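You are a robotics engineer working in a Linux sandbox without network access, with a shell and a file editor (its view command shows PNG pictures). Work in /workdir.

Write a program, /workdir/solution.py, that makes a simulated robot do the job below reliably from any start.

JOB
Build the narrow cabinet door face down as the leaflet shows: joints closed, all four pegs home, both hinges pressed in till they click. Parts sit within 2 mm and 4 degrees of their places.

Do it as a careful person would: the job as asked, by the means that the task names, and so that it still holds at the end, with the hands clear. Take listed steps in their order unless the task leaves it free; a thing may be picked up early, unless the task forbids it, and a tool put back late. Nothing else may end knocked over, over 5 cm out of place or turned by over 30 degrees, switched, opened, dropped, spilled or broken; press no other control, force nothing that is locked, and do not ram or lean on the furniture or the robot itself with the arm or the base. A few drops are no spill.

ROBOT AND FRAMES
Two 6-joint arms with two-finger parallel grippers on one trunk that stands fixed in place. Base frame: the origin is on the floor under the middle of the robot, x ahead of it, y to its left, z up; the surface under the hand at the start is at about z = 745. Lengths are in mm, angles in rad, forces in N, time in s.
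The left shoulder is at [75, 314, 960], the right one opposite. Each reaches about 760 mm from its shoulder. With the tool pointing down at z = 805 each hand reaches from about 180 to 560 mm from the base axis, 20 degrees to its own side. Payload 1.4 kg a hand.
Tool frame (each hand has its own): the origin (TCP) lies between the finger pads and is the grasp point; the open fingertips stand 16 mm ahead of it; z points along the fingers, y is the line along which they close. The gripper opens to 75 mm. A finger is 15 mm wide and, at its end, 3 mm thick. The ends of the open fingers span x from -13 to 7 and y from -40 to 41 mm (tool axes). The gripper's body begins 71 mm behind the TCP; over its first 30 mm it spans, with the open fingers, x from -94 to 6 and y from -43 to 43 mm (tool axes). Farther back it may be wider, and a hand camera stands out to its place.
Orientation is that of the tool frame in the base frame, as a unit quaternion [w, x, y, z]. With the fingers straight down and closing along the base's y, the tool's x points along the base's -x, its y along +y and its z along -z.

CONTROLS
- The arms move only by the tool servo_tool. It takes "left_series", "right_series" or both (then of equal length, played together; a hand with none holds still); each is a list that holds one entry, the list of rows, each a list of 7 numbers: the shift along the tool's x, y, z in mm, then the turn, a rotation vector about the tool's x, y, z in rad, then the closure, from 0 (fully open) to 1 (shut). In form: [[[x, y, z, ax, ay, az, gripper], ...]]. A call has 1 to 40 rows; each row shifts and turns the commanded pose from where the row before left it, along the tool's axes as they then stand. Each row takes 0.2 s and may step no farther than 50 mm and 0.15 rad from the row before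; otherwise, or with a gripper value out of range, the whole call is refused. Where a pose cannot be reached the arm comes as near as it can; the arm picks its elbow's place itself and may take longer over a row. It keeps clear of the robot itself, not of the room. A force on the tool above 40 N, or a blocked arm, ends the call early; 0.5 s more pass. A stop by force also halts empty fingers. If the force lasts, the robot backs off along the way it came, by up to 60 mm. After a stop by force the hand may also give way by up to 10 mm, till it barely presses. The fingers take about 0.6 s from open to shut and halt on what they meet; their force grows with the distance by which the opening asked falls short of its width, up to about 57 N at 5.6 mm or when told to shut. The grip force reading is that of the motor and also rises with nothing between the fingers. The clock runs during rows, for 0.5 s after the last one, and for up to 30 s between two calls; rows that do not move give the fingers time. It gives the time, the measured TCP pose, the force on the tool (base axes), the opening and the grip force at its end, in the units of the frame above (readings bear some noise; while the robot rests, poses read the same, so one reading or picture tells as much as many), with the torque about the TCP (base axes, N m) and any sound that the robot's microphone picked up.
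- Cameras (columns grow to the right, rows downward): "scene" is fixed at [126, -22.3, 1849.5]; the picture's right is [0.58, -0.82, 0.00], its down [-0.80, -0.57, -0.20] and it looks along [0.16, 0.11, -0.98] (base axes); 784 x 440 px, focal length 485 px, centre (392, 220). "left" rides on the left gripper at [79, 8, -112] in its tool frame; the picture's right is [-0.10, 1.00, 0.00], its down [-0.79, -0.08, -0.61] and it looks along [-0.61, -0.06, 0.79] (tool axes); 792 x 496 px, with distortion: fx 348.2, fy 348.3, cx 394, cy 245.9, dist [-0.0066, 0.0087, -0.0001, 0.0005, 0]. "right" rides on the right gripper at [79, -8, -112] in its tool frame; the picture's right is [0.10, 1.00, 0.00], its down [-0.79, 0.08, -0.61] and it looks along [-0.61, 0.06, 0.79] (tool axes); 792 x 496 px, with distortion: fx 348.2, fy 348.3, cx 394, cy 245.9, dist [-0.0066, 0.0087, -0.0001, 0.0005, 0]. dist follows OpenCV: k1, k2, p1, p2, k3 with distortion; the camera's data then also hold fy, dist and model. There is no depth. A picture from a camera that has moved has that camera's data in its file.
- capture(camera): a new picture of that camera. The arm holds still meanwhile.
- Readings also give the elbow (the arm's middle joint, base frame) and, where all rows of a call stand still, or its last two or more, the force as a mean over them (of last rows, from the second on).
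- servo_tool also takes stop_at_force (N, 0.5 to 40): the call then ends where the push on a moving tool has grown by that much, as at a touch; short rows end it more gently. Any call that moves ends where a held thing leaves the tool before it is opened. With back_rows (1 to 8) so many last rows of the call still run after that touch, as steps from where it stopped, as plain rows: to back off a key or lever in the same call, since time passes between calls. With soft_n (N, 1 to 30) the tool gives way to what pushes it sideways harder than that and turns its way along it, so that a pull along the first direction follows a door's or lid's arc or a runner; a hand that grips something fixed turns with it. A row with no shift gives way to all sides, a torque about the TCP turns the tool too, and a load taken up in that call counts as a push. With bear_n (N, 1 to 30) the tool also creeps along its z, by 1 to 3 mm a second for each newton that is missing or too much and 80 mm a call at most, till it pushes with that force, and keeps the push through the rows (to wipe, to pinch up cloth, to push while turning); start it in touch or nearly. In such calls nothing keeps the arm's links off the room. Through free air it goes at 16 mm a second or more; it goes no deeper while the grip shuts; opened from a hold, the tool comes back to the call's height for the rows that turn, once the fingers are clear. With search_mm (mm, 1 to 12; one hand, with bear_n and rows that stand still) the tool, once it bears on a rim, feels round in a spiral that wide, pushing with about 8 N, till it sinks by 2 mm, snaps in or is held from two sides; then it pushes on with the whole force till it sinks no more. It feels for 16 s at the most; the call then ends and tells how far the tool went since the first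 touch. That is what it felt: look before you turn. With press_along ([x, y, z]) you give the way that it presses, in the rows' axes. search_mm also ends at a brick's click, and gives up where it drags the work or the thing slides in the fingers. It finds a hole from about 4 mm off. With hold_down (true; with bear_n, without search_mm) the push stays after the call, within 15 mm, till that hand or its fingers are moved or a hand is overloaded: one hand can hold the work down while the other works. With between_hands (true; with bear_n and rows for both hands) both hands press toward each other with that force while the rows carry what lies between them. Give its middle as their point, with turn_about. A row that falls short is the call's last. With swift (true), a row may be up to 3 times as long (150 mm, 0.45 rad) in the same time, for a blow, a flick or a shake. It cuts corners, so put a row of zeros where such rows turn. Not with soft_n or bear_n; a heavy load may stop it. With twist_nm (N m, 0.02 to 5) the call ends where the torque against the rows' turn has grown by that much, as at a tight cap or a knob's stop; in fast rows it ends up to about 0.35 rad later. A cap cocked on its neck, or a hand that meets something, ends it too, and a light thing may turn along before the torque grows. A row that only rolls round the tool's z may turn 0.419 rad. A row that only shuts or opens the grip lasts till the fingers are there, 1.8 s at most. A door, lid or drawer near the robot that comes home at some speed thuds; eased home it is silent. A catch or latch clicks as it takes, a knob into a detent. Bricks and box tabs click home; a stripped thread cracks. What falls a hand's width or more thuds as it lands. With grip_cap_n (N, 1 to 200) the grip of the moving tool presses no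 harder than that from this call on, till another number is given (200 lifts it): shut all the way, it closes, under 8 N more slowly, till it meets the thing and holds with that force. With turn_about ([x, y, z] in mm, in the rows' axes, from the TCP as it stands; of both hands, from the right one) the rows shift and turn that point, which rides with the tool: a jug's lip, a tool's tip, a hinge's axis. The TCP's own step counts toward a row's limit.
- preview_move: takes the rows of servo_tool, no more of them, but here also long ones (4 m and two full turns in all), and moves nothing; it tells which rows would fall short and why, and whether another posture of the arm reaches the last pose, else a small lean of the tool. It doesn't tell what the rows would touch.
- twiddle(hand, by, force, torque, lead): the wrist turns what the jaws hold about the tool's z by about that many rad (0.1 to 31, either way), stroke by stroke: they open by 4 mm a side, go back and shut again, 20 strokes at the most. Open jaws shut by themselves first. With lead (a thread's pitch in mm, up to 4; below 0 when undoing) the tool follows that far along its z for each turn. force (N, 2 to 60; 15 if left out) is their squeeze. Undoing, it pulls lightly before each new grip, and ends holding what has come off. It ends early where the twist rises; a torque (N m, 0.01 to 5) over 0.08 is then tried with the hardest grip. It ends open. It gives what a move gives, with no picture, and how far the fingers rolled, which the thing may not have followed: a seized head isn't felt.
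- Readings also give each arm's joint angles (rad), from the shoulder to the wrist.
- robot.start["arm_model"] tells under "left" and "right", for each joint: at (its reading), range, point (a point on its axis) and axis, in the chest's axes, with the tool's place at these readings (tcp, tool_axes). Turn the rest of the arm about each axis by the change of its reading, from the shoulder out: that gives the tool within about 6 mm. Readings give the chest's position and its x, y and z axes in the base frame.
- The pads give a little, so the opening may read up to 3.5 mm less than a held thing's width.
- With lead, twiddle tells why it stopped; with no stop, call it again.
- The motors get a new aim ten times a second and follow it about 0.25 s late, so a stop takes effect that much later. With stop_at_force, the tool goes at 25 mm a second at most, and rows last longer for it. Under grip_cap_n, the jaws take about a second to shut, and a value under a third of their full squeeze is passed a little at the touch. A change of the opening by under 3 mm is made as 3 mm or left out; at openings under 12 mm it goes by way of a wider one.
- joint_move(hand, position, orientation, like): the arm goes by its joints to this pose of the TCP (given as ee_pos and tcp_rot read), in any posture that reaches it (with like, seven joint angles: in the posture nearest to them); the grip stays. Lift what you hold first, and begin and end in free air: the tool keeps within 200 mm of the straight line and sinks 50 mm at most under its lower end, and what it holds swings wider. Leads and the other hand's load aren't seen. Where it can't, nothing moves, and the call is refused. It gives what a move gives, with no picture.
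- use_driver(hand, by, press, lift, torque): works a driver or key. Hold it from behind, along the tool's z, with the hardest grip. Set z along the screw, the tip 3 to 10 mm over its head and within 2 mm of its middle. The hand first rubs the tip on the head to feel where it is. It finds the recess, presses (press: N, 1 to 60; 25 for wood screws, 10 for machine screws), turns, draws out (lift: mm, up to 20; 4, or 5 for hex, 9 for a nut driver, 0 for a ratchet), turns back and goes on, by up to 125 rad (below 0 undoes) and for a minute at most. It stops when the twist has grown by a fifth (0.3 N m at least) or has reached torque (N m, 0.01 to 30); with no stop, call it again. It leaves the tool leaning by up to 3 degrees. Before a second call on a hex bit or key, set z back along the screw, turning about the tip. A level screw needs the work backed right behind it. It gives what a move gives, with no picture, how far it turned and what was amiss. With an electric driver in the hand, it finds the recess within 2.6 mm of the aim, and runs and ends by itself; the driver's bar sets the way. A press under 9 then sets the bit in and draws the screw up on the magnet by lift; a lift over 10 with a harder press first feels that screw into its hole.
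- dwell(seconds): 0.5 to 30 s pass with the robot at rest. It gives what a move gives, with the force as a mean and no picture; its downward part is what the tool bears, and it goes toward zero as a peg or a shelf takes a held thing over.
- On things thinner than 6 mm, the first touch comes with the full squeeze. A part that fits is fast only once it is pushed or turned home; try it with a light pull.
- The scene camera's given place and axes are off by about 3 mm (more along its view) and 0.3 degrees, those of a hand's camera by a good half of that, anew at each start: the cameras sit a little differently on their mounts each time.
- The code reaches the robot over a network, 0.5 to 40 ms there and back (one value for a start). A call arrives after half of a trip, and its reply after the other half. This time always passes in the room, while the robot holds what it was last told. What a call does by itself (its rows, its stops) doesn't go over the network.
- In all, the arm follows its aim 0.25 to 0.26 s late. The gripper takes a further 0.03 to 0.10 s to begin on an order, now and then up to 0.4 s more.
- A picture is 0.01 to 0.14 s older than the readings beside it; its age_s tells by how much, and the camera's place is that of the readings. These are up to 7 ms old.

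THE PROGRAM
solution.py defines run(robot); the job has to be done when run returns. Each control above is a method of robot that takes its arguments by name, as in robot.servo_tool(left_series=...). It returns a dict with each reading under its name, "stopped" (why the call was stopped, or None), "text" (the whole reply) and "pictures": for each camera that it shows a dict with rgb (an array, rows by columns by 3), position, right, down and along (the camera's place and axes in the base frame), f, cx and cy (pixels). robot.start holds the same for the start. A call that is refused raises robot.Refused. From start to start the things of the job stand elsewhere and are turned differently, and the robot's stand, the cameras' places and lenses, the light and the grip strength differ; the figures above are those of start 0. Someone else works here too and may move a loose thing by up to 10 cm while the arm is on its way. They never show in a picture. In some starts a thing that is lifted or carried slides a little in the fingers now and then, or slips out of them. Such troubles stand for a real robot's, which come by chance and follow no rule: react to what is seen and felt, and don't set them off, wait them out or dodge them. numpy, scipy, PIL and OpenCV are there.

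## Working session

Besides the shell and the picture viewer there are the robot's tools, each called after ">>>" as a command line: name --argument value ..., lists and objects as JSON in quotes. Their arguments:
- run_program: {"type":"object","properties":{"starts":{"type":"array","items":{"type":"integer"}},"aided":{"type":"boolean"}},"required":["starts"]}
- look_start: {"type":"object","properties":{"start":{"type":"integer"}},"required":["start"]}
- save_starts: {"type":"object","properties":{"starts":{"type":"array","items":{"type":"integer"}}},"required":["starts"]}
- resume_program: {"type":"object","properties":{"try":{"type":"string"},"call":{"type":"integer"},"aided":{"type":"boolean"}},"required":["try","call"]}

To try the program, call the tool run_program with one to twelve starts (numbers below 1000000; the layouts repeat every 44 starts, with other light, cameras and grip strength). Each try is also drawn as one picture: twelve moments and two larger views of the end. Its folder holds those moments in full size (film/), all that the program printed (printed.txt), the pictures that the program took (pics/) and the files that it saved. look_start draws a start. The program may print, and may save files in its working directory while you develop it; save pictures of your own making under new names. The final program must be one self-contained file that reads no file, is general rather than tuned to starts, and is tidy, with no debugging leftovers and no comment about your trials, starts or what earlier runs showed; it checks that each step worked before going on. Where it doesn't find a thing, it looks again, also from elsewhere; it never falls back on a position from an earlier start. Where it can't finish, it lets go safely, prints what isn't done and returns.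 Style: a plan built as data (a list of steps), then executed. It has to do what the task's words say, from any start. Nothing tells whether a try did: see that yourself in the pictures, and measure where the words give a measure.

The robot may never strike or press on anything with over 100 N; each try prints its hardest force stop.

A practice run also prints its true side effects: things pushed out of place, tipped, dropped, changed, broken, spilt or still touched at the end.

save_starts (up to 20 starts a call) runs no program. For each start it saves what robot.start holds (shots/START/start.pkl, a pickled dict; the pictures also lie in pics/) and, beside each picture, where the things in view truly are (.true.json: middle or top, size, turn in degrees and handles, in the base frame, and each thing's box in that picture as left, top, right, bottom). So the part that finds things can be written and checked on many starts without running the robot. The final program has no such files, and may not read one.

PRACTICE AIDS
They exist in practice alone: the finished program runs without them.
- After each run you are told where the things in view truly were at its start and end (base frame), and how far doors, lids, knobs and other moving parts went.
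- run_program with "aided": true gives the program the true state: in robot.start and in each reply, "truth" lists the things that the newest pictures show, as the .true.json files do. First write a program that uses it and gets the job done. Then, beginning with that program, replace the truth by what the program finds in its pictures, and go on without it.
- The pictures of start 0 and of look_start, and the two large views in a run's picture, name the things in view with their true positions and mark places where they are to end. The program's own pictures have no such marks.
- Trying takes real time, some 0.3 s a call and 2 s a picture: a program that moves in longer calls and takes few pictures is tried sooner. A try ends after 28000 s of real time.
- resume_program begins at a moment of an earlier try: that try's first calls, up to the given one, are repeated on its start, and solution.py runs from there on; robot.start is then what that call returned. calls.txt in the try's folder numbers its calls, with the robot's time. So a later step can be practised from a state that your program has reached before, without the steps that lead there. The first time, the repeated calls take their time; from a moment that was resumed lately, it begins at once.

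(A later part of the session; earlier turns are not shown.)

```bash
cd /workdir; ls; ls runs | tail -20; wc -l src/*.py; cat cfg.py
```

```text
__pycache__
build.py
cfg.py
dev.py
devrun.py
ed.py
jl.py
kin.py
mk_hinge.py
mont.py
multi.py
nt.sh
off.py
old
pg.py
pics
replay.py
runs
shapes.py
shots
show.py
solution.py
src
start0
stops.py
stub.py
t.py
t2.py
t_c.py
t_cap.py
t_close.py
t_cov.py
t_dims.py
t_drop.py
t_edge.py
t_ends.py
t_fing.py
t_flip.py
t_force.py
t_fric.py
t_fric2.py
t_fric3.py
t_fric4.py
t_gauge.py
t_groove.py
t_hinge.py
t_hunt.py
t_hunt3.py
t_len.py
t_lying.py
t_margin.py
t_n3.py
t_ng.py
t_noise.py
t_noise2.py
t_oor.py
t_peg.py
t_peg2.py
t_peg3.py
t_pegs.py
t_pegslid.py
t_pegslid2.py
t_pegslid3.py
t_pegv.py
t_plan.py
t_prop.py
t_push.py
t_roll.py
t_room.py
t_route.py
t_slid.py
t_store.py
t_survey.py
t_turn.py
t_zoom.py
tr.py
truth.py
tt.py
two.sh
v
vis.py
046_start407
046_start408
046_start409
046_start410
046_start411
047_start319
048_start319
049_start319
050_start10
050_start17
050_start25
050_start30
050_start34
050_start37
050_start402
050_start403
050_start407
050_start408
050_start41
050_start410
   172 src/p1_geometry.py
   184 src/p2_shapes.py
   228 src/p3_vision.py
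   142 src/p4_chart.py
   267 src/p5_arm.py
   623 src/p6_shop.py
    60 src/p7_parts.py
   402 src/p8_hands.py
   520 src/p9_job.py
  2598 total
CKPT=None; STEPS=range(12)
```

```bash
cd /workdir; for r in runs/050_*; do echo == $r; grep '^\[' $r/notes.txt | grep -v '\] inch' | grep -e '\] gauge ' -e slid -e TRUTH -e pushed | tail -14 | cut -c1-230; done
```

```text
== runs/050_start10
[838] TRUTH boredsti [604, -3, 763] y0 t0; plainsti [503, -3, 763] y180 t0; doorrai [554, 121, 763] y0 t0; doorrai [554, -127, 763] y180 t0; doorpan [555, -3, 760] y0 t0; walnupeg [592, -127, 775] y-34 t0; walnupeg [592, 121, 775]
[838] slid 1 -2.00 2.22 -0.19
[860] pushed 0.26 [-0.28  2.61 -2.63  4.85 12.98 -0.67]
[864] gauge [-47.5    2.12] [-1.07  0.22] [-0.43  1.5   0.19  0.19] -0.04 [ 0.27 -0.17  0.03 -0.    0.   -0.  ]
[864] TRUTH boredsti [603, -3, 763] y0 t0; plainsti [503, -3, 763] y180 t0; doorrai [554, 121, 763] y0 t0; doorrai [553, -127, 763] y180 t0; doorpan [555, -3, 760] y0 t0; walnupeg [591, -127, 775] y-34 t0; walnupeg [591, 121, 775]
[864] slid 0 -3.48 3.22 2.15
[896] pushed 1.73 [-1.75  3.07 -4.03 16.55 18.16 -1.38]
[900] gauge [-48.38   2.09] [-0.88 -0.03] [0.45 1.5  0.22 0.22] -0.08 [ 0.44 -0.29  0.03 -0.    0.   -0.  ]
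[900] TRUTH boredsti [603, -3, 763] y0 t0; plainsti [503, -3, 763] y180 t0; doorrai [553, 121, 763] y0 t0; doorrai [553, -127, 763] y180 t0; doorpan [555, -3, 760] y0 t0; walnupeg [591, -127, 775] y-34 t0; walnupeg [591, 121, 775]
[900] slid 0 -2.93 3.35 2.47
[938] pushed 1.59 [ -1.59  -0.33  -2.13  -0.3   16.75 -11.1 ]
[942] gauge [-47.58   1.86] [ 0.8  -0.22] [-0.34  0.7   0.44  0.44] 0.01 [ 0.11 -0.27  0.03 -0.    0.    0.  ]
[942] TRUTH boredsti [603, -3, 763] y0 t0; plainsti [503, -3, 763] y180 t0; doorrai [553, 121, 763] y0 t0; doorrai [553, -127, 763] y180 t0; doorpan [554, -3, 760] y0 t0; walnupeg [591, -127, 775] y-34 t0; walnupeg [591, 121, 775]
[942] slid 0 -2.05 2.92 3.00
== runs/050_start17
[862] TRUTH boredsti [610, 11, 763] y-2 t0; plainsti [510, 15, 763] y178 t0; doorrai [564, 137, 763] y-2 t0; doorrai [556, -111, 763] y178 t0; doorpan [561, 13, 760] y-2 t0; walnupeg [594, -112, 775] y9 t0; walnupeg [602, 136, 775
[862] slid 1 0.90 0.72 0.41
[884] pushed -0.43 [-2.29 -0.4  -0.39  4.09 -0.68  4.73]
[890] gauge [-46.51   1.31] [-0.1   1.46] [-1.35  1.37 -1.04 -0.69] -0.21 [-0.43  0.13  0.08 -0.    0.   -0.  ]
[890] TRUTH boredsti [610, 13, 763] y-2 t0; plainsti [510, 16, 763] y178 t0; doorrai [564, 138, 763] y-2 t0; doorrai [556, -110, 763] y178 t0; doorpan [561, 13, 760] y-2 t0; walnupeg [594, -111, 775] y9 t0; walnupeg [603, 137, 775
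[890] slid 1 0.60 1.44 -0.02
[908] pushed -0.62 [ 1.28  0.6  -0.47 -5.77  0.43 -3.7 ]
[912] gauge [-46.47  -0.22] [ 0.04 -1.54] [-1.39  1.33  0.5   0.85] -0.16 [-0.46 -0.28  0.09 -0.    0.   -0.  ]
[912] TRUTH boredsti [610, 11, 763] y-2 t0; plainsti [510, 14, 763] y178 t0; doorrai [564, 137, 763] y-1 t0; doorrai [556, -111, 763] y179 t0; doorpan [561, 13, 760] y-2 t0; walnupeg [594, -112, 775] y9 t0; walnupeg [602, 136, 775
[912] slid 1 -0.86 3.08 1.54
[935] pushed 0.28 [-0.32  0.29  0.54  5.65 -5.66  2.95]
[941] gauge [-46.7    0.84] [-0.24  1.06] [-1.15  1.5  -0.56 -0.21] -0.31 [-0.48 -0.22  0.1  -0.    0.   -0.  ]
[941] TRUTH boredsti [610, 12, 763] y-2 t0; plainsti [510, 15, 763] y178 t0; doorrai [564, 137, 763] y-2 t0; doorrai [556, -110, 763] y178 t0; doorpan [561, 13, 760] y-2 t0; walnupeg [594, -111, 775] y9 t0; walnupeg [602, 137, 775
[941] slid 1 0.67 0.37 -0.69
== runs/050_start25
[766] TRUTH boredsti [605, 99, 763] y0 t0; plainsti [505, 99, 763] y180 t0; doorrai [555, 224, 763] y0 t0; doorrai [554, -24, 763] y180 t0; doorpan [556, 100, 760] y180 t0; walnupeg [516, -25, 775] y-32 t0; walnupeg [593, 223, 775
[766] slid 0 -3.15 3.15 2.90
[791] pushed 2.04 [-2.02  3.45 -3.37 13.66 23.04 -2.48]
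[795] gauge [-45.92   4.  ] [-0.16  0.08] [-0.23  1.5   0.21  0.21] -0.09 [-1.36 -0.05  0.02  0.    0.    0.  ]
[795] TRUTH boredsti [604, 99, 763] y0 t0; plainsti [504, 99, 763] y180 t0; doorrai [555, 224, 763] y0 t0; doorrai [554, -24, 763] y180 t0; doorpan [556, 100, 760] y180 t0; walnupeg [516, -25, 775] y-32 t0; walnupeg [593, 223, 775
[795] slid 0 -2.89 3.76 3.00
[817] pushed 2.64 [-2.63  2.38 -3.39 14.73 19.4  -7.52]
[821] gauge [-45.88   3.81] [ 0.04 -0.2 ] [-0.27  1.46  0.41  0.41] -0.02 [-1.38 -0.03  0.02  0.    0.    0.  ]
[821] TRUTH boredsti [604, 99, 763] y0 t0; plainsti [504, 99, 763] y180 t0; doorrai [555, 224, 763] y0 t0; doorrai [554, -24, 763] y180 t0; doorpan [556, 100, 760] y180 t0; walnupeg [516, -25, 775] y-32 t0; walnupeg [593, 223, 775
[821] slid 0 -2.73 3.09 3.00
[850] pushed 1.86 [ -1.85   2.1   -2.1    5.48  21.1  -10.91]
[854] gauge [-46.13   3.9 ] [-0.26  0.09] [-0.02  1.5   0.32  0.32] 0.04 [-1.44 -0.03  0.02  0.    0.    0.  ]
[854] TRUTH boredsti [604, 99, 763] y0 t0; plainsti [504, 99, 763] y180 t0; doorrai [555, 224, 763] y0 t0; doorrai [554, -24, 763] y180 t0; doorpan [556, 100, 760] y180 t0; walnupeg [516, -25, 775] y-32 t0; walnupeg [592, 223, 775
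[854] slid 0 -2.73 3.87 3.00
== runs/050_start30
[618] TRUTH boredsti [456, 145, 763] y0 t0; plainsti [355, 145, 763] y180 t0; doorrai [405, 269, 763] y0 t0; doorrai [406, 21, 763] y179 t0; doorpan [407, 144, 760] y0 t0; walnupeg [368, 21, 775] y-44 t0; walnupeg [443, 269, 775] 
[618] slid 1 2.00 3.69 1.20
[645] pushed -0.01 [-0.02 -1.45 -1.51  3.95  4.7  -4.8 ]
[649] gauge [-47.68  -1.71] [-3.01 -0.9 ] [1.5  1.5  0.41 0.41] -0.06 [-1.07 -0.64  0.09  0.    0.    0.  ]
[649] TRUTH boredsti [453, 144, 763] y0 t0; plainsti [353, 145, 763] y180 t0; doorrai [403, 268, 763] y0 t0; doorrai [402, 20, 763] y180 t0; doorpan [404, 144, 760] y0 t0; walnupeg [365, 21, 775] y-44 t0; walnupeg [441, 268, 775] 
[649] slid 0 -3.80 3.81 0.80
[657] pushed 0.06 [ 0.06  0.11 -0.44 -3.99 -4.31  2.36]
[661] gauge [-47.89  -1.67] [-0.21  0.04] [1.5  1.5  0.36 0.36] -0.09 [-0.03  0.27  0.09  0.    0.    0.  ]
[661] TRUTH boredsti [453, 144, 763] y0 t0; plainsti [353, 145, 763] y180 t0; doorrai [403, 268, 763] y0 t0; doorrai [402, 20, 763] y180 t0; doorpan [404, 144, 760] y0 t0; walnupeg [365, 21, 775] y-44 t0; walnupeg [441, 268, 775] 
[661] slid 0 1.50 1.44 1.65
[678] pushed 0.11 [  0.14   0.94  -1.14   5.26 -13.74   4.54]
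[682] gauge [-45.95  -1.21] [1.94 0.46] [-0.44 -0.44 -0.1  -0.1 ] -0.44 [-0.03  0.14  0.1   0.    0.    0.  ]
[682] TRUTH boredsti [454, 144, 763] y-1 t0; plainsti [354, 145, 763] y179 t0; doorrai [406, 269, 763] y-1 t0; doorrai [403, 21, 763] y179 t0; doorpan [404, 144, 760] y0 t0; walnupeg [365, 21, 775] y-45 t0; walnupeg [443, 268, 775
[682] slid 0 1.50 3.04 1.10
== runs/050_start34
[741] TRUTH boredsti [563, 148, 763] y1 t0; plainsti [463, 147, 763] y181 t0; doorrai [512, 272, 763] y1 t0; doorrai [514, 24, 763] y181 t0; doorpan [514, 148, 760] y1 t0; walnupeg [549, 272, 775] y-57 t0; walnupeg [477, 23, 775] 
[741] slid 0 -3.63 3.38 1.70
[767] pushed -1.14 [  1.69  -1.11   0.46   1.08 -12.14   4.3 ]
[773] gauge [-45.34  -0.11] [0.89 3.8 ] [-0.69  0.61 -2.   -2.  ] -0.28 [-0.34  0.26  0.04  0.    0.    0.  ]
[773] TRUTH boredsti [563, 150, 763] y0 t0; plainsti [463, 150, 763] y181 t0; doorrai [512, 274, 763] y0 t0; doorrai [514, 26, 763] y180 t0; doorpan [514, 148, 760] y1 t0; walnupeg [550, 274, 775] y-57 t0; walnupeg [476, 26, 775] 
[773] slid 1 1.36 2.60 -1.20
[790] pushed 0.03 [ 0.92 -0.01 -0.21 -0.06  2.35 -6.98]
[794] gauge [-45.25  -2.83] [ 0.09 -2.72] [-0.78  0.52  0.72  0.72] -0.31 [-0.89 -0.09  0.05  0.    0.    0.  ]
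[794] TRUTH boredsti [563, 148, 763] y0 t0; plainsti [462, 147, 763] y181 t0; doorrai [512, 272, 763] y1 t0; doorrai [514, 24, 763] y181 t0; doorpan [514, 148, 760] y1 t0; walnupeg [550, 272, 775] y-57 t0; walnupeg [476, 23, 775] 
[794] slid 1 -2.00 3.01 0.28
[815] pushed -0.29 [ 0.75 -0.27 -0.07 -2.09 -3.75  3.13]
[821] gauge [-45.3   -2.38] [-0.05  0.45] [-0.74  0.56  0.27  0.27] -0.38 [-1.29 -0.11  0.06  0.    0.    0.  ]
[821] TRUTH boredsti [563, 148, 763] y0 t0; plainsti [462, 147, 763] y181 t0; doorrai [512, 272, 763] y1 t0; doorrai [514, 24, 763] y181 t0; doorpan [514, 148, 760] y1 t0; walnupeg [550, 272, 775] y-57 t0; walnupeg [476, 24, 775] 
[821] slid 1 0.72 -0.19 -0.64
== runs/050_start37
[807] TRUTH boredsti [460, -48, 763] y2 t0; plainsti [360, -51, 763] y182 t0; doorrai [407, 74, 763] y2 t0; doorrai [414, -173, 763] y182 t0; doorpan [412, -49, 760] y182 t0; walnupeg [369, 73, 775] y-57 t0; walnupeg [444, 76, 775
[807] slid 1 -1.47 3.14 2.23
[826] pushed -0.14 [-0.13 -1.28 -1.7  -3.54 -6.84 -1.56]
[832] gauge [-48.89  -0.52] [0.24 0.37] [ 1.26  1.26 -0.93 -0.93] 0.40 [-0.58 -0.55  0.03  0.    0.   -0.  ]
[832] TRUTH boredsti [460, -48, 763] y2 t0; plainsti [360, -51, 763] y182 t0; doorrai [407, 74, 763] y2 t0; doorrai [414, -173, 763] y182 t0; doorpan [412, -49, 760] y182 t0; walnupeg [369, 73, 775] y-57 t0; walnupeg [444, 76, 775
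[832] slid 0 1.50 1.64 1.40
[846] pushed 0.09 [ -2.43  -0.12   0.56 -10.31   3.83  -6.26]
[850] gauge [-48.95  -2.69] [-0.06 -2.17] [1.32 1.32 1.24 1.24] 0.43 [-0.82 -0.72  0.04  0.    0.   -0.  ]
[850] TRUTH boredsti [461, -49, 763] y2 t0; plainsti [360, -53, 763] y182 t0; doorrai [406, 73, 763] y2 t0; doorrai [414, -175, 763] y182 t0; doorpan [412, -49, 760] y182 t0; walnupeg [369, 71, 775] y-57 t0; walnupeg [444, 74, 775
[850] slid 1 -0.93 3.08 0.91
[868] pushed -0.47 [  2.72  -0.44   1.75  -2.48 -11.06   1.43]
[874] gauge [-48.82  -1.2 ] [0.12 1.5 ] [ 1.19  1.19 -0.26 -0.26] 0.40 [-0.98 -0.81  0.05  0.    0.   -0.  ]
[874] TRUTH boredsti [461, -48, 763] y2 t0; plainsti [360, -51, 763] y182 t0; doorrai [406, 74, 763] y2 t0; doorrai [414, -174, 763] y182 t0; doorpan [412, -49, 760] y182 t0; walnupeg [368, 73, 775] y-57 t0; walnupeg [445, 76, 775
[874] slid 1 1.24 1.81 0.32
== runs/050_start402
[719] TRUTH boredsti [504, 146, 763] y0 t0; plainsti [404, 147, 763] y180 t0; doorrai [455, 271, 763] y0 t0; doorrai [453, 23, 763] y180 t0; doorpan [455, 148, 760] y0 t0; walnupeg [415, 23, 775] y-40 t0; walnupeg [493, 270, 775] 
[719] slid 0 -3.47 3.47 1.18
[748] pushed 0.05 [-0.06 -0.11 -1.16 -5.54 11.46 -9.2 ]
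[752] gauge [-48.12   0.74] [-1.68 -0.83] [1.5  1.5  0.56 0.56] -0.39 [-1.56  0.88  0.03 -0.    0.    0.  ]
[752] TRUTH boredsti [502, 146, 763] y-1 t0; plainsti [402, 147, 763] y179 t0; doorrai [453, 271, 763] y-1 t0; doorrai [451, 23, 763] y179 t0; doorpan [454, 148, 760] y-1 t0; walnupeg [413, 23, 775] y-40 t0; walnupeg [491, 270, 77
[752] slid 0 -1.71 2.84 1.16
[779] pushed -0.07 [-0.09 -0.94 -0.63 -6.26 -5.58  1.41]
[783] gauge [-47.41   0.58] [ 0.71 -0.17] [0.79 0.79 0.72 0.72] -0.40 [-0.3   0.06  0.03 -0.    0.   -0.  ]
[783] TRUTH boredsti [503, 146, 763] y0 t0; plainsti [403, 147, 763] y180 t0; doorrai [454, 271, 763] y0 t0; doorrai [452, 23, 763] y180 t0; doorpan [454, 148, 760] y-1 t0; walnupeg [414, 23, 775] y-40 t0; walnupeg [492, 270, 775]
[783] slid 0 1.50 1.57 0.85
[804] pushed -0.27 [-0.86 -0.26  1.46  5.73 -3.78 14.38]
[810] gauge [-47.41   1.24] [-0.    0.66] [0.79 0.79 0.06 0.06] -0.39 [-0.32  0.13  0.04 -0.    0.   -0.  ]
[810] TRUTH boredsti [503, 146, 763] y-1 t0; plainsti [402, 149, 763] y180 t0; doorrai [454, 271, 763] y-1 t0; doorrai [452, 23, 763] y179 t0; doorpan [454, 148, 760] y-1 t0; walnupeg [414, 24, 775] y-40 t0; walnupeg [492, 270, 77
[810] slid 1 0.72 1.24 0.57
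== runs/050_start403
[916] TRUTH boredsti [503, -49, 763] y0 t0; plainsti [403, -48, 763] y180 t0; doorrai [454, 75, 763] y0 t0; doorrai [453, -173, 763] y180 t0; doorpan [455, -50, 760] y180 t0; walnupeg [416, 76, 775] y-45 t0; walnupeg [491, -173, 7
[916] slid 0 -3.35 3.19 0.92
[931] pushed 0.15 [-2.83 -0.17  0.57 -7.09  4.42 -8.08]
[935] gauge [-46.62   5.02] [ 0.13 -0.54] [ 1.04  1.37 -0.19 -0.19] 0.14 [-0.48 -0.16  0.01 -0.    0.   -0.  ]
[935] TRUTH boredsti [503, -49, 763] y0 t0; plainsti [403, -50, 763] y180 t0; doorrai [453, 75, 763] y0 t0; doorrai [453, -173, 763] y180 t0; doorpan [455, -50, 760] y180 t0; walnupeg [416, 74, 775] y-45 t0; walnupeg [491, -173, 7
[935] slid 1 -0.74 2.07 1.53
[943] pushed 0.10 [ 0.09  1.46  0.09 -0.23 -3.64  1.59]
[949] gauge [-46.73   5.04] [-0.11  0.02] [ 1.15  1.47 -0.22 -0.22] 0.11 [-0.57 -0.21  0.   -0.    0.   -0.  ]
[949] TRUTH boredsti [503, -49, 763] y0 t0; plainsti [403, -50, 763] y180 t0; doorrai [453, 75, 763] y0 t0; doorrai [453, -173, 763] y180 t0; doorpan [455, -50, 760] y180 t0; walnupeg [416, 74, 775] y-45 t0; walnupeg [491, -173, 7
[949] slid 0 1.21 1.10 1.21
[971] pushed -0.02 [-0.03  1.08  0.72  4.16 -9.11 -1.68]
[977] gauge [-45.32   4.86] [ 1.41 -0.19] [-0.26  0.07 -0.03 -0.03] 0.37 [-0.55  0.03  0.   -0.   -0.   -0.  ]
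[977] TRUTH boredsti [505, -49, 763] y0 t0; plainsti [405, -50, 763] y180 t0; doorrai [454, 75, 763] y0 t0; doorrai [455, -173, 763] y180 t0; doorpan [455, -50, 760] y180 t0; walnupeg [416, 74, 775] y-44 t0; walnupeg [493, -173, 7
[977] slid 0 1.31 2.54 1.13
== runs/050_start407
[738] TRUTH boredsti [461, 62, 763] y-1 t0; plainsti [360, 63, 763] y179 t0; doorrai [409, -61, 763] y179 t0; doorrai [412, 187, 763] y0 t0; doorpan [410, 63, 760] y-1 t0; walnupeg [450, 186, 775] y119 t0; walnupeg [374, 187, 775]
[738] slid 1 -0.91 1.50 -0.00
[764] pushed -0.38 [ 0.39  0.39 -1.28 -1.25 11.88 -1.66]
[768] gauge [-46.94   1.29] [-2.54 -0.28] [1.24 1.5  0.87 0.87] 0.02 [-1.39 -0.51  0.07 -0.    0.    0.  ]
[768] TRUTH boredsti [458, 61, 763] y-1 t0; plainsti [358, 63, 763] y179 t0; doorrai [406, -62, 763] y179 t0; doorrai [410, 187, 763] y-1 t0; doorpan [409, 63, 760] y-1 t0; walnupeg [448, 186, 775] y119 t0; walnupeg [372, 187, 775
[768] slid 0 -3.73 4.11 1.57
[780] pushed -0.13 [-0.06 -0.13  0.1   2.   -7.56  8.23]
[786] gauge [-47.16   1.96] [-0.22  0.67] [1.46 1.5  0.2  0.2 ] -0.12 [-0.27  0.06  0.08 -0.    0.    0.  ]
[786] TRUTH boredsti [458, 62, 763] y-1 t0; plainsti [358, 64, 763] y179 t0; doorrai [406, -61, 763] y179 t0; doorrai [410, 187, 763] y-1 t0; doorpan [409, 63, 760] y-1 t0; walnupeg [448, 186, 775] y119 t0; walnupeg [372, 188, 775
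[786] slid 1 0.87 0.80 0.13
[791] pushed 0.03 [ 0.05  0.59 -1.69  2.28  3.68  4.53]
[795] gauge [-46.74   1.71] [ 0.42 -0.24] [1.04 1.08 0.45 0.45] -0.00 [-0.21  0.11  0.08 -0.    0.    0.  ]
[795] TRUTH boredsti [458, 62, 763] y-1 t0; plainsti [358, 64, 763] y179 t0; doorrai [406, -61, 763] y179 t0; doorrai [410, 187, 763] y-1 t0; doorpan [409, 63, 760] y-1 t0; walnupeg [448, 186, 775] y119 t0; walnupeg [372, 188, 775
[795] slid 0 1.48 1.44 1.03
== runs/050_start408
[947] TRUTH boredsti [454, 94, 763] y0 t0; plainsti [354, 94, 763] y180 t0; doorrai [403, 218, 763] y0 t0; doorrai [404, -30, 763] y180 t0; doorpan [405, 93, 760] y0 t0; walnupeg [441, 218, 775] y-56 t0; walnupeg [366, -31, 775] y
[947] slid 1 -0.82 1.25 0.89
[956] pushed 0.13 [ 0.09 -1.28  0.07 -6.55 -2.02  0.7 ]
[960] gauge [-46.48  -1.89] [ 0.07 -0.02] [ 1.15  1.43 -0.44 -0.44] 0.26 [ 0.05  0.04  0.02 -0.   -0.    0.  ]
[960] TRUTH boredsti [454, 94, 763] y0 t0; plainsti [354, 94, 763] y180 t0; doorrai [403, 218, 763] y0 t0; doorrai [404, -30, 763] y180 t0; doorpan [405, 93, 760] y0 t0; walnupeg [441, 218, 775] y-56 t0; walnupeg [366, -31, 775] y
[960] slid 0 1.36 1.23 1.16
[970] pushed 0.06 [ 0.04 -0.67  0.41 -3.57 -9.91  1.81]
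[974] gauge [-46.6  -2. ] [-0.12 -0.11] [ 1.28  1.5  -0.33 -0.33] 0.20 [ 0.2   0.04  0.02 -0.   -0.    0.  ]
[974] TRUTH boredsti [454, 94, 763] y0 t0; plainsti [354, 94, 763] y180 t0; doorrai [403, 218, 763] y0 t0; doorrai [404, -30, 763] y180 t0; doorpan [405, 93, 760] y0 t0; walnupeg [441, 218, 775] y-56 t0; walnupeg [366, -31, 775] y
[974] slid 0 1.29 2.39 2.52
[987] pushed -0.07 [ -0.12  -1.62   0.72   0.03 -13.98   0.31]
[991] gauge [-44.92  -1.8 ] [1.68 0.2 ] [-0.4  -0.18 -0.53 -0.53] 0.03 [ 0.18 -0.    0.02 -0.   -0.    0.  ]
[991] TRUTH boredsti [455, 94, 763] y0 t0; plainsti [355, 94, 763] y180 t0; doorrai [406, 218, 763] y0 t0; doorrai [405, -30, 763] y180 t0; doorpan [405, 93, 760] y0 t0; walnupeg [443, 218, 775] y-56 t0; walnupeg [367, -30, 775] y
[991] slid 0 1.39 3.98 2.30
== runs/050_start41
[914] TRUTH boredsti [455, -6, 763] y0 t0; plainsti [355, -6, 763] y180 t0; doorrai [405, 118, 763] y0 t0; doorrai [405, -130, 763] y180 t0; doorpan [407, -7, 760] y0 t0; walnupeg [443, 118, 775] y-90 t0; walnupeg [367, 118, 775] 
[914] slid 0 -3.17 2.90 2.01
[936] pushed -0.44 [ 0.44  0.88 -0.99  2.22  7.33 -1.24]
[940] gauge [-48.7  -1.6] [-2.79 -0.09] [ 1.5   1.5  -0.54 -0.54] 0.15 [-0.72  0.25  0.07 -0.    0.    0.  ]
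[940] TRUTH boredsti [451, -6, 763] y0 t0; plainsti [351, -6, 763] y180 t0; doorrai [401, 118, 763] y0 t0; doorrai [401, -130, 763] y180 t0; doorpan [403, -7, 760] y0 t0; walnupeg [439, 118, 775] y-89 t0; walnupeg [364, 118, 775] 
[940] slid 0 -2.28 4.74 1.95
[947] pushed -0.34 [-0.33 -0.56  0.19  0.02  0.42 -1.14]
[953] gauge [-48.37  -1.7 ] [ 0.33 -0.1 ] [ 1.17  1.17 -0.44 -0.44] 0.18 [-0.57  0.27  0.07 -0.    0.    0.  ]
[953] TRUTH boredsti [452, -6, 763] y0 t0; plainsti [352, -6, 763] y180 t0; doorrai [402, 118, 763] y0 t0; doorrai [402, -130, 763] y180 t0; doorpan [403, -7, 760] y0 t0; walnupeg [440, 118, 775] y-89 t0; walnupeg [364, 118, 775] 
[953] slid 0 1.50 1.84 1.51
[970] pushed 0.09 [ 0.08  0.46  0.62  6.87 -2.37  1.99]
[976] gauge [-47.21  -1.79] [ 1.15 -0.09] [ 0.01  0.01 -0.35 -0.35] -0.01 [-0.57  0.27  0.07 -0.    0.    0.  ]
[976] TRUTH boredsti [453, -6, 763] y0 t0; plainsti [353, -6, 763] y180 t0; doorrai [403, 118, 763] y0 t0; doorrai [403, -130, 763] y180 t0; doorpan [403, -7, 760] y0 t0; walnupeg [441, 118, 775] y-90 t0; walnupeg [366, 118, 775] 
[976] slid 0 1.17 2.59 1.43
== runs/050_start410
[734] TRUTH boredsti [505, 50, 763] y0 t0; plainsti [405, 49, 763] y180 t0; doorrai [455, 174, 763] y0 t0; doorrai [456, -74, 763] y180 t0; doorpan [455, 48, 760] y0 t0; walnupeg [416, 173, 775] y175 t0; walnupeg [493, 173, 775] y
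[734] slid 1 -0.99 2.03 1.65
[767] pushed 0.21 [-0.22  0.81 -1.35  3.71 12.7  -4.04]
[771] gauge [-47.05   3.21] [-1.61 -0.5 ] [ 0.39  1.5  -0.11 -0.11] 0.26 [-0.75 -0.72  0.1  -0.    0.    0.  ]
[771] TRUTH boredsti [503, 49, 763] y0 t0; plainsti [403, 49, 763] y180 t0; doorrai [453, 173, 763] y0 t0; doorrai [453, -75, 763] y180 t0; doorpan [455, 48, 760] y0 t0; walnupeg [415, 173, 775] y175 t0; walnupeg [491, 173, 775] y
[771] slid 0 -3.34 3.14 1.53
[802] pushed 0.79 [-0.8   0.62 -1.81  2.98 15.34 -5.24]
[806] gauge [-48.79   2.99] [-1.75 -0.22] [1.5  1.5  0.11 0.11] 0.01 [-0.72 -0.72  0.1  -0.    0.    0.  ]
[806] TRUTH boredsti [502, 48, 763] y0 t0; plainsti [402, 49, 763] y180 t0; doorrai [452, 173, 763] y0 t0; doorrai [452, -75, 763] y180 t0; doorpan [454, 48, 760] y0 t0; walnupeg [414, 173, 775] y175 t0; walnupeg [490, 172, 775] y
[806] slid 0 -2.11 2.84 1.10
[816] pushed -0.15 [-0.13 -1.72  0.37 -5.66  4.57 -2.28]
[820] gauge [-47.81   3.03] [0.98 0.04] [0.52 0.52 0.06 0.06] 0.08 [ 0.42 -0.42  0.1  -0.   -0.    0.  ]
[820] TRUTH boredsti [503, 48, 763] y0 t0; plainsti [403, 49, 763] y180 t0; doorrai [453, 173, 763] y0 t0; doorrai [452, -75, 763] y180 t0; doorpan [454, 48, 760] y0 t0; walnupeg [415, 173, 775] y174 t0; walnupeg [490, 172, 775] y
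[820] slid 0 1.50 1.65 0.67
```

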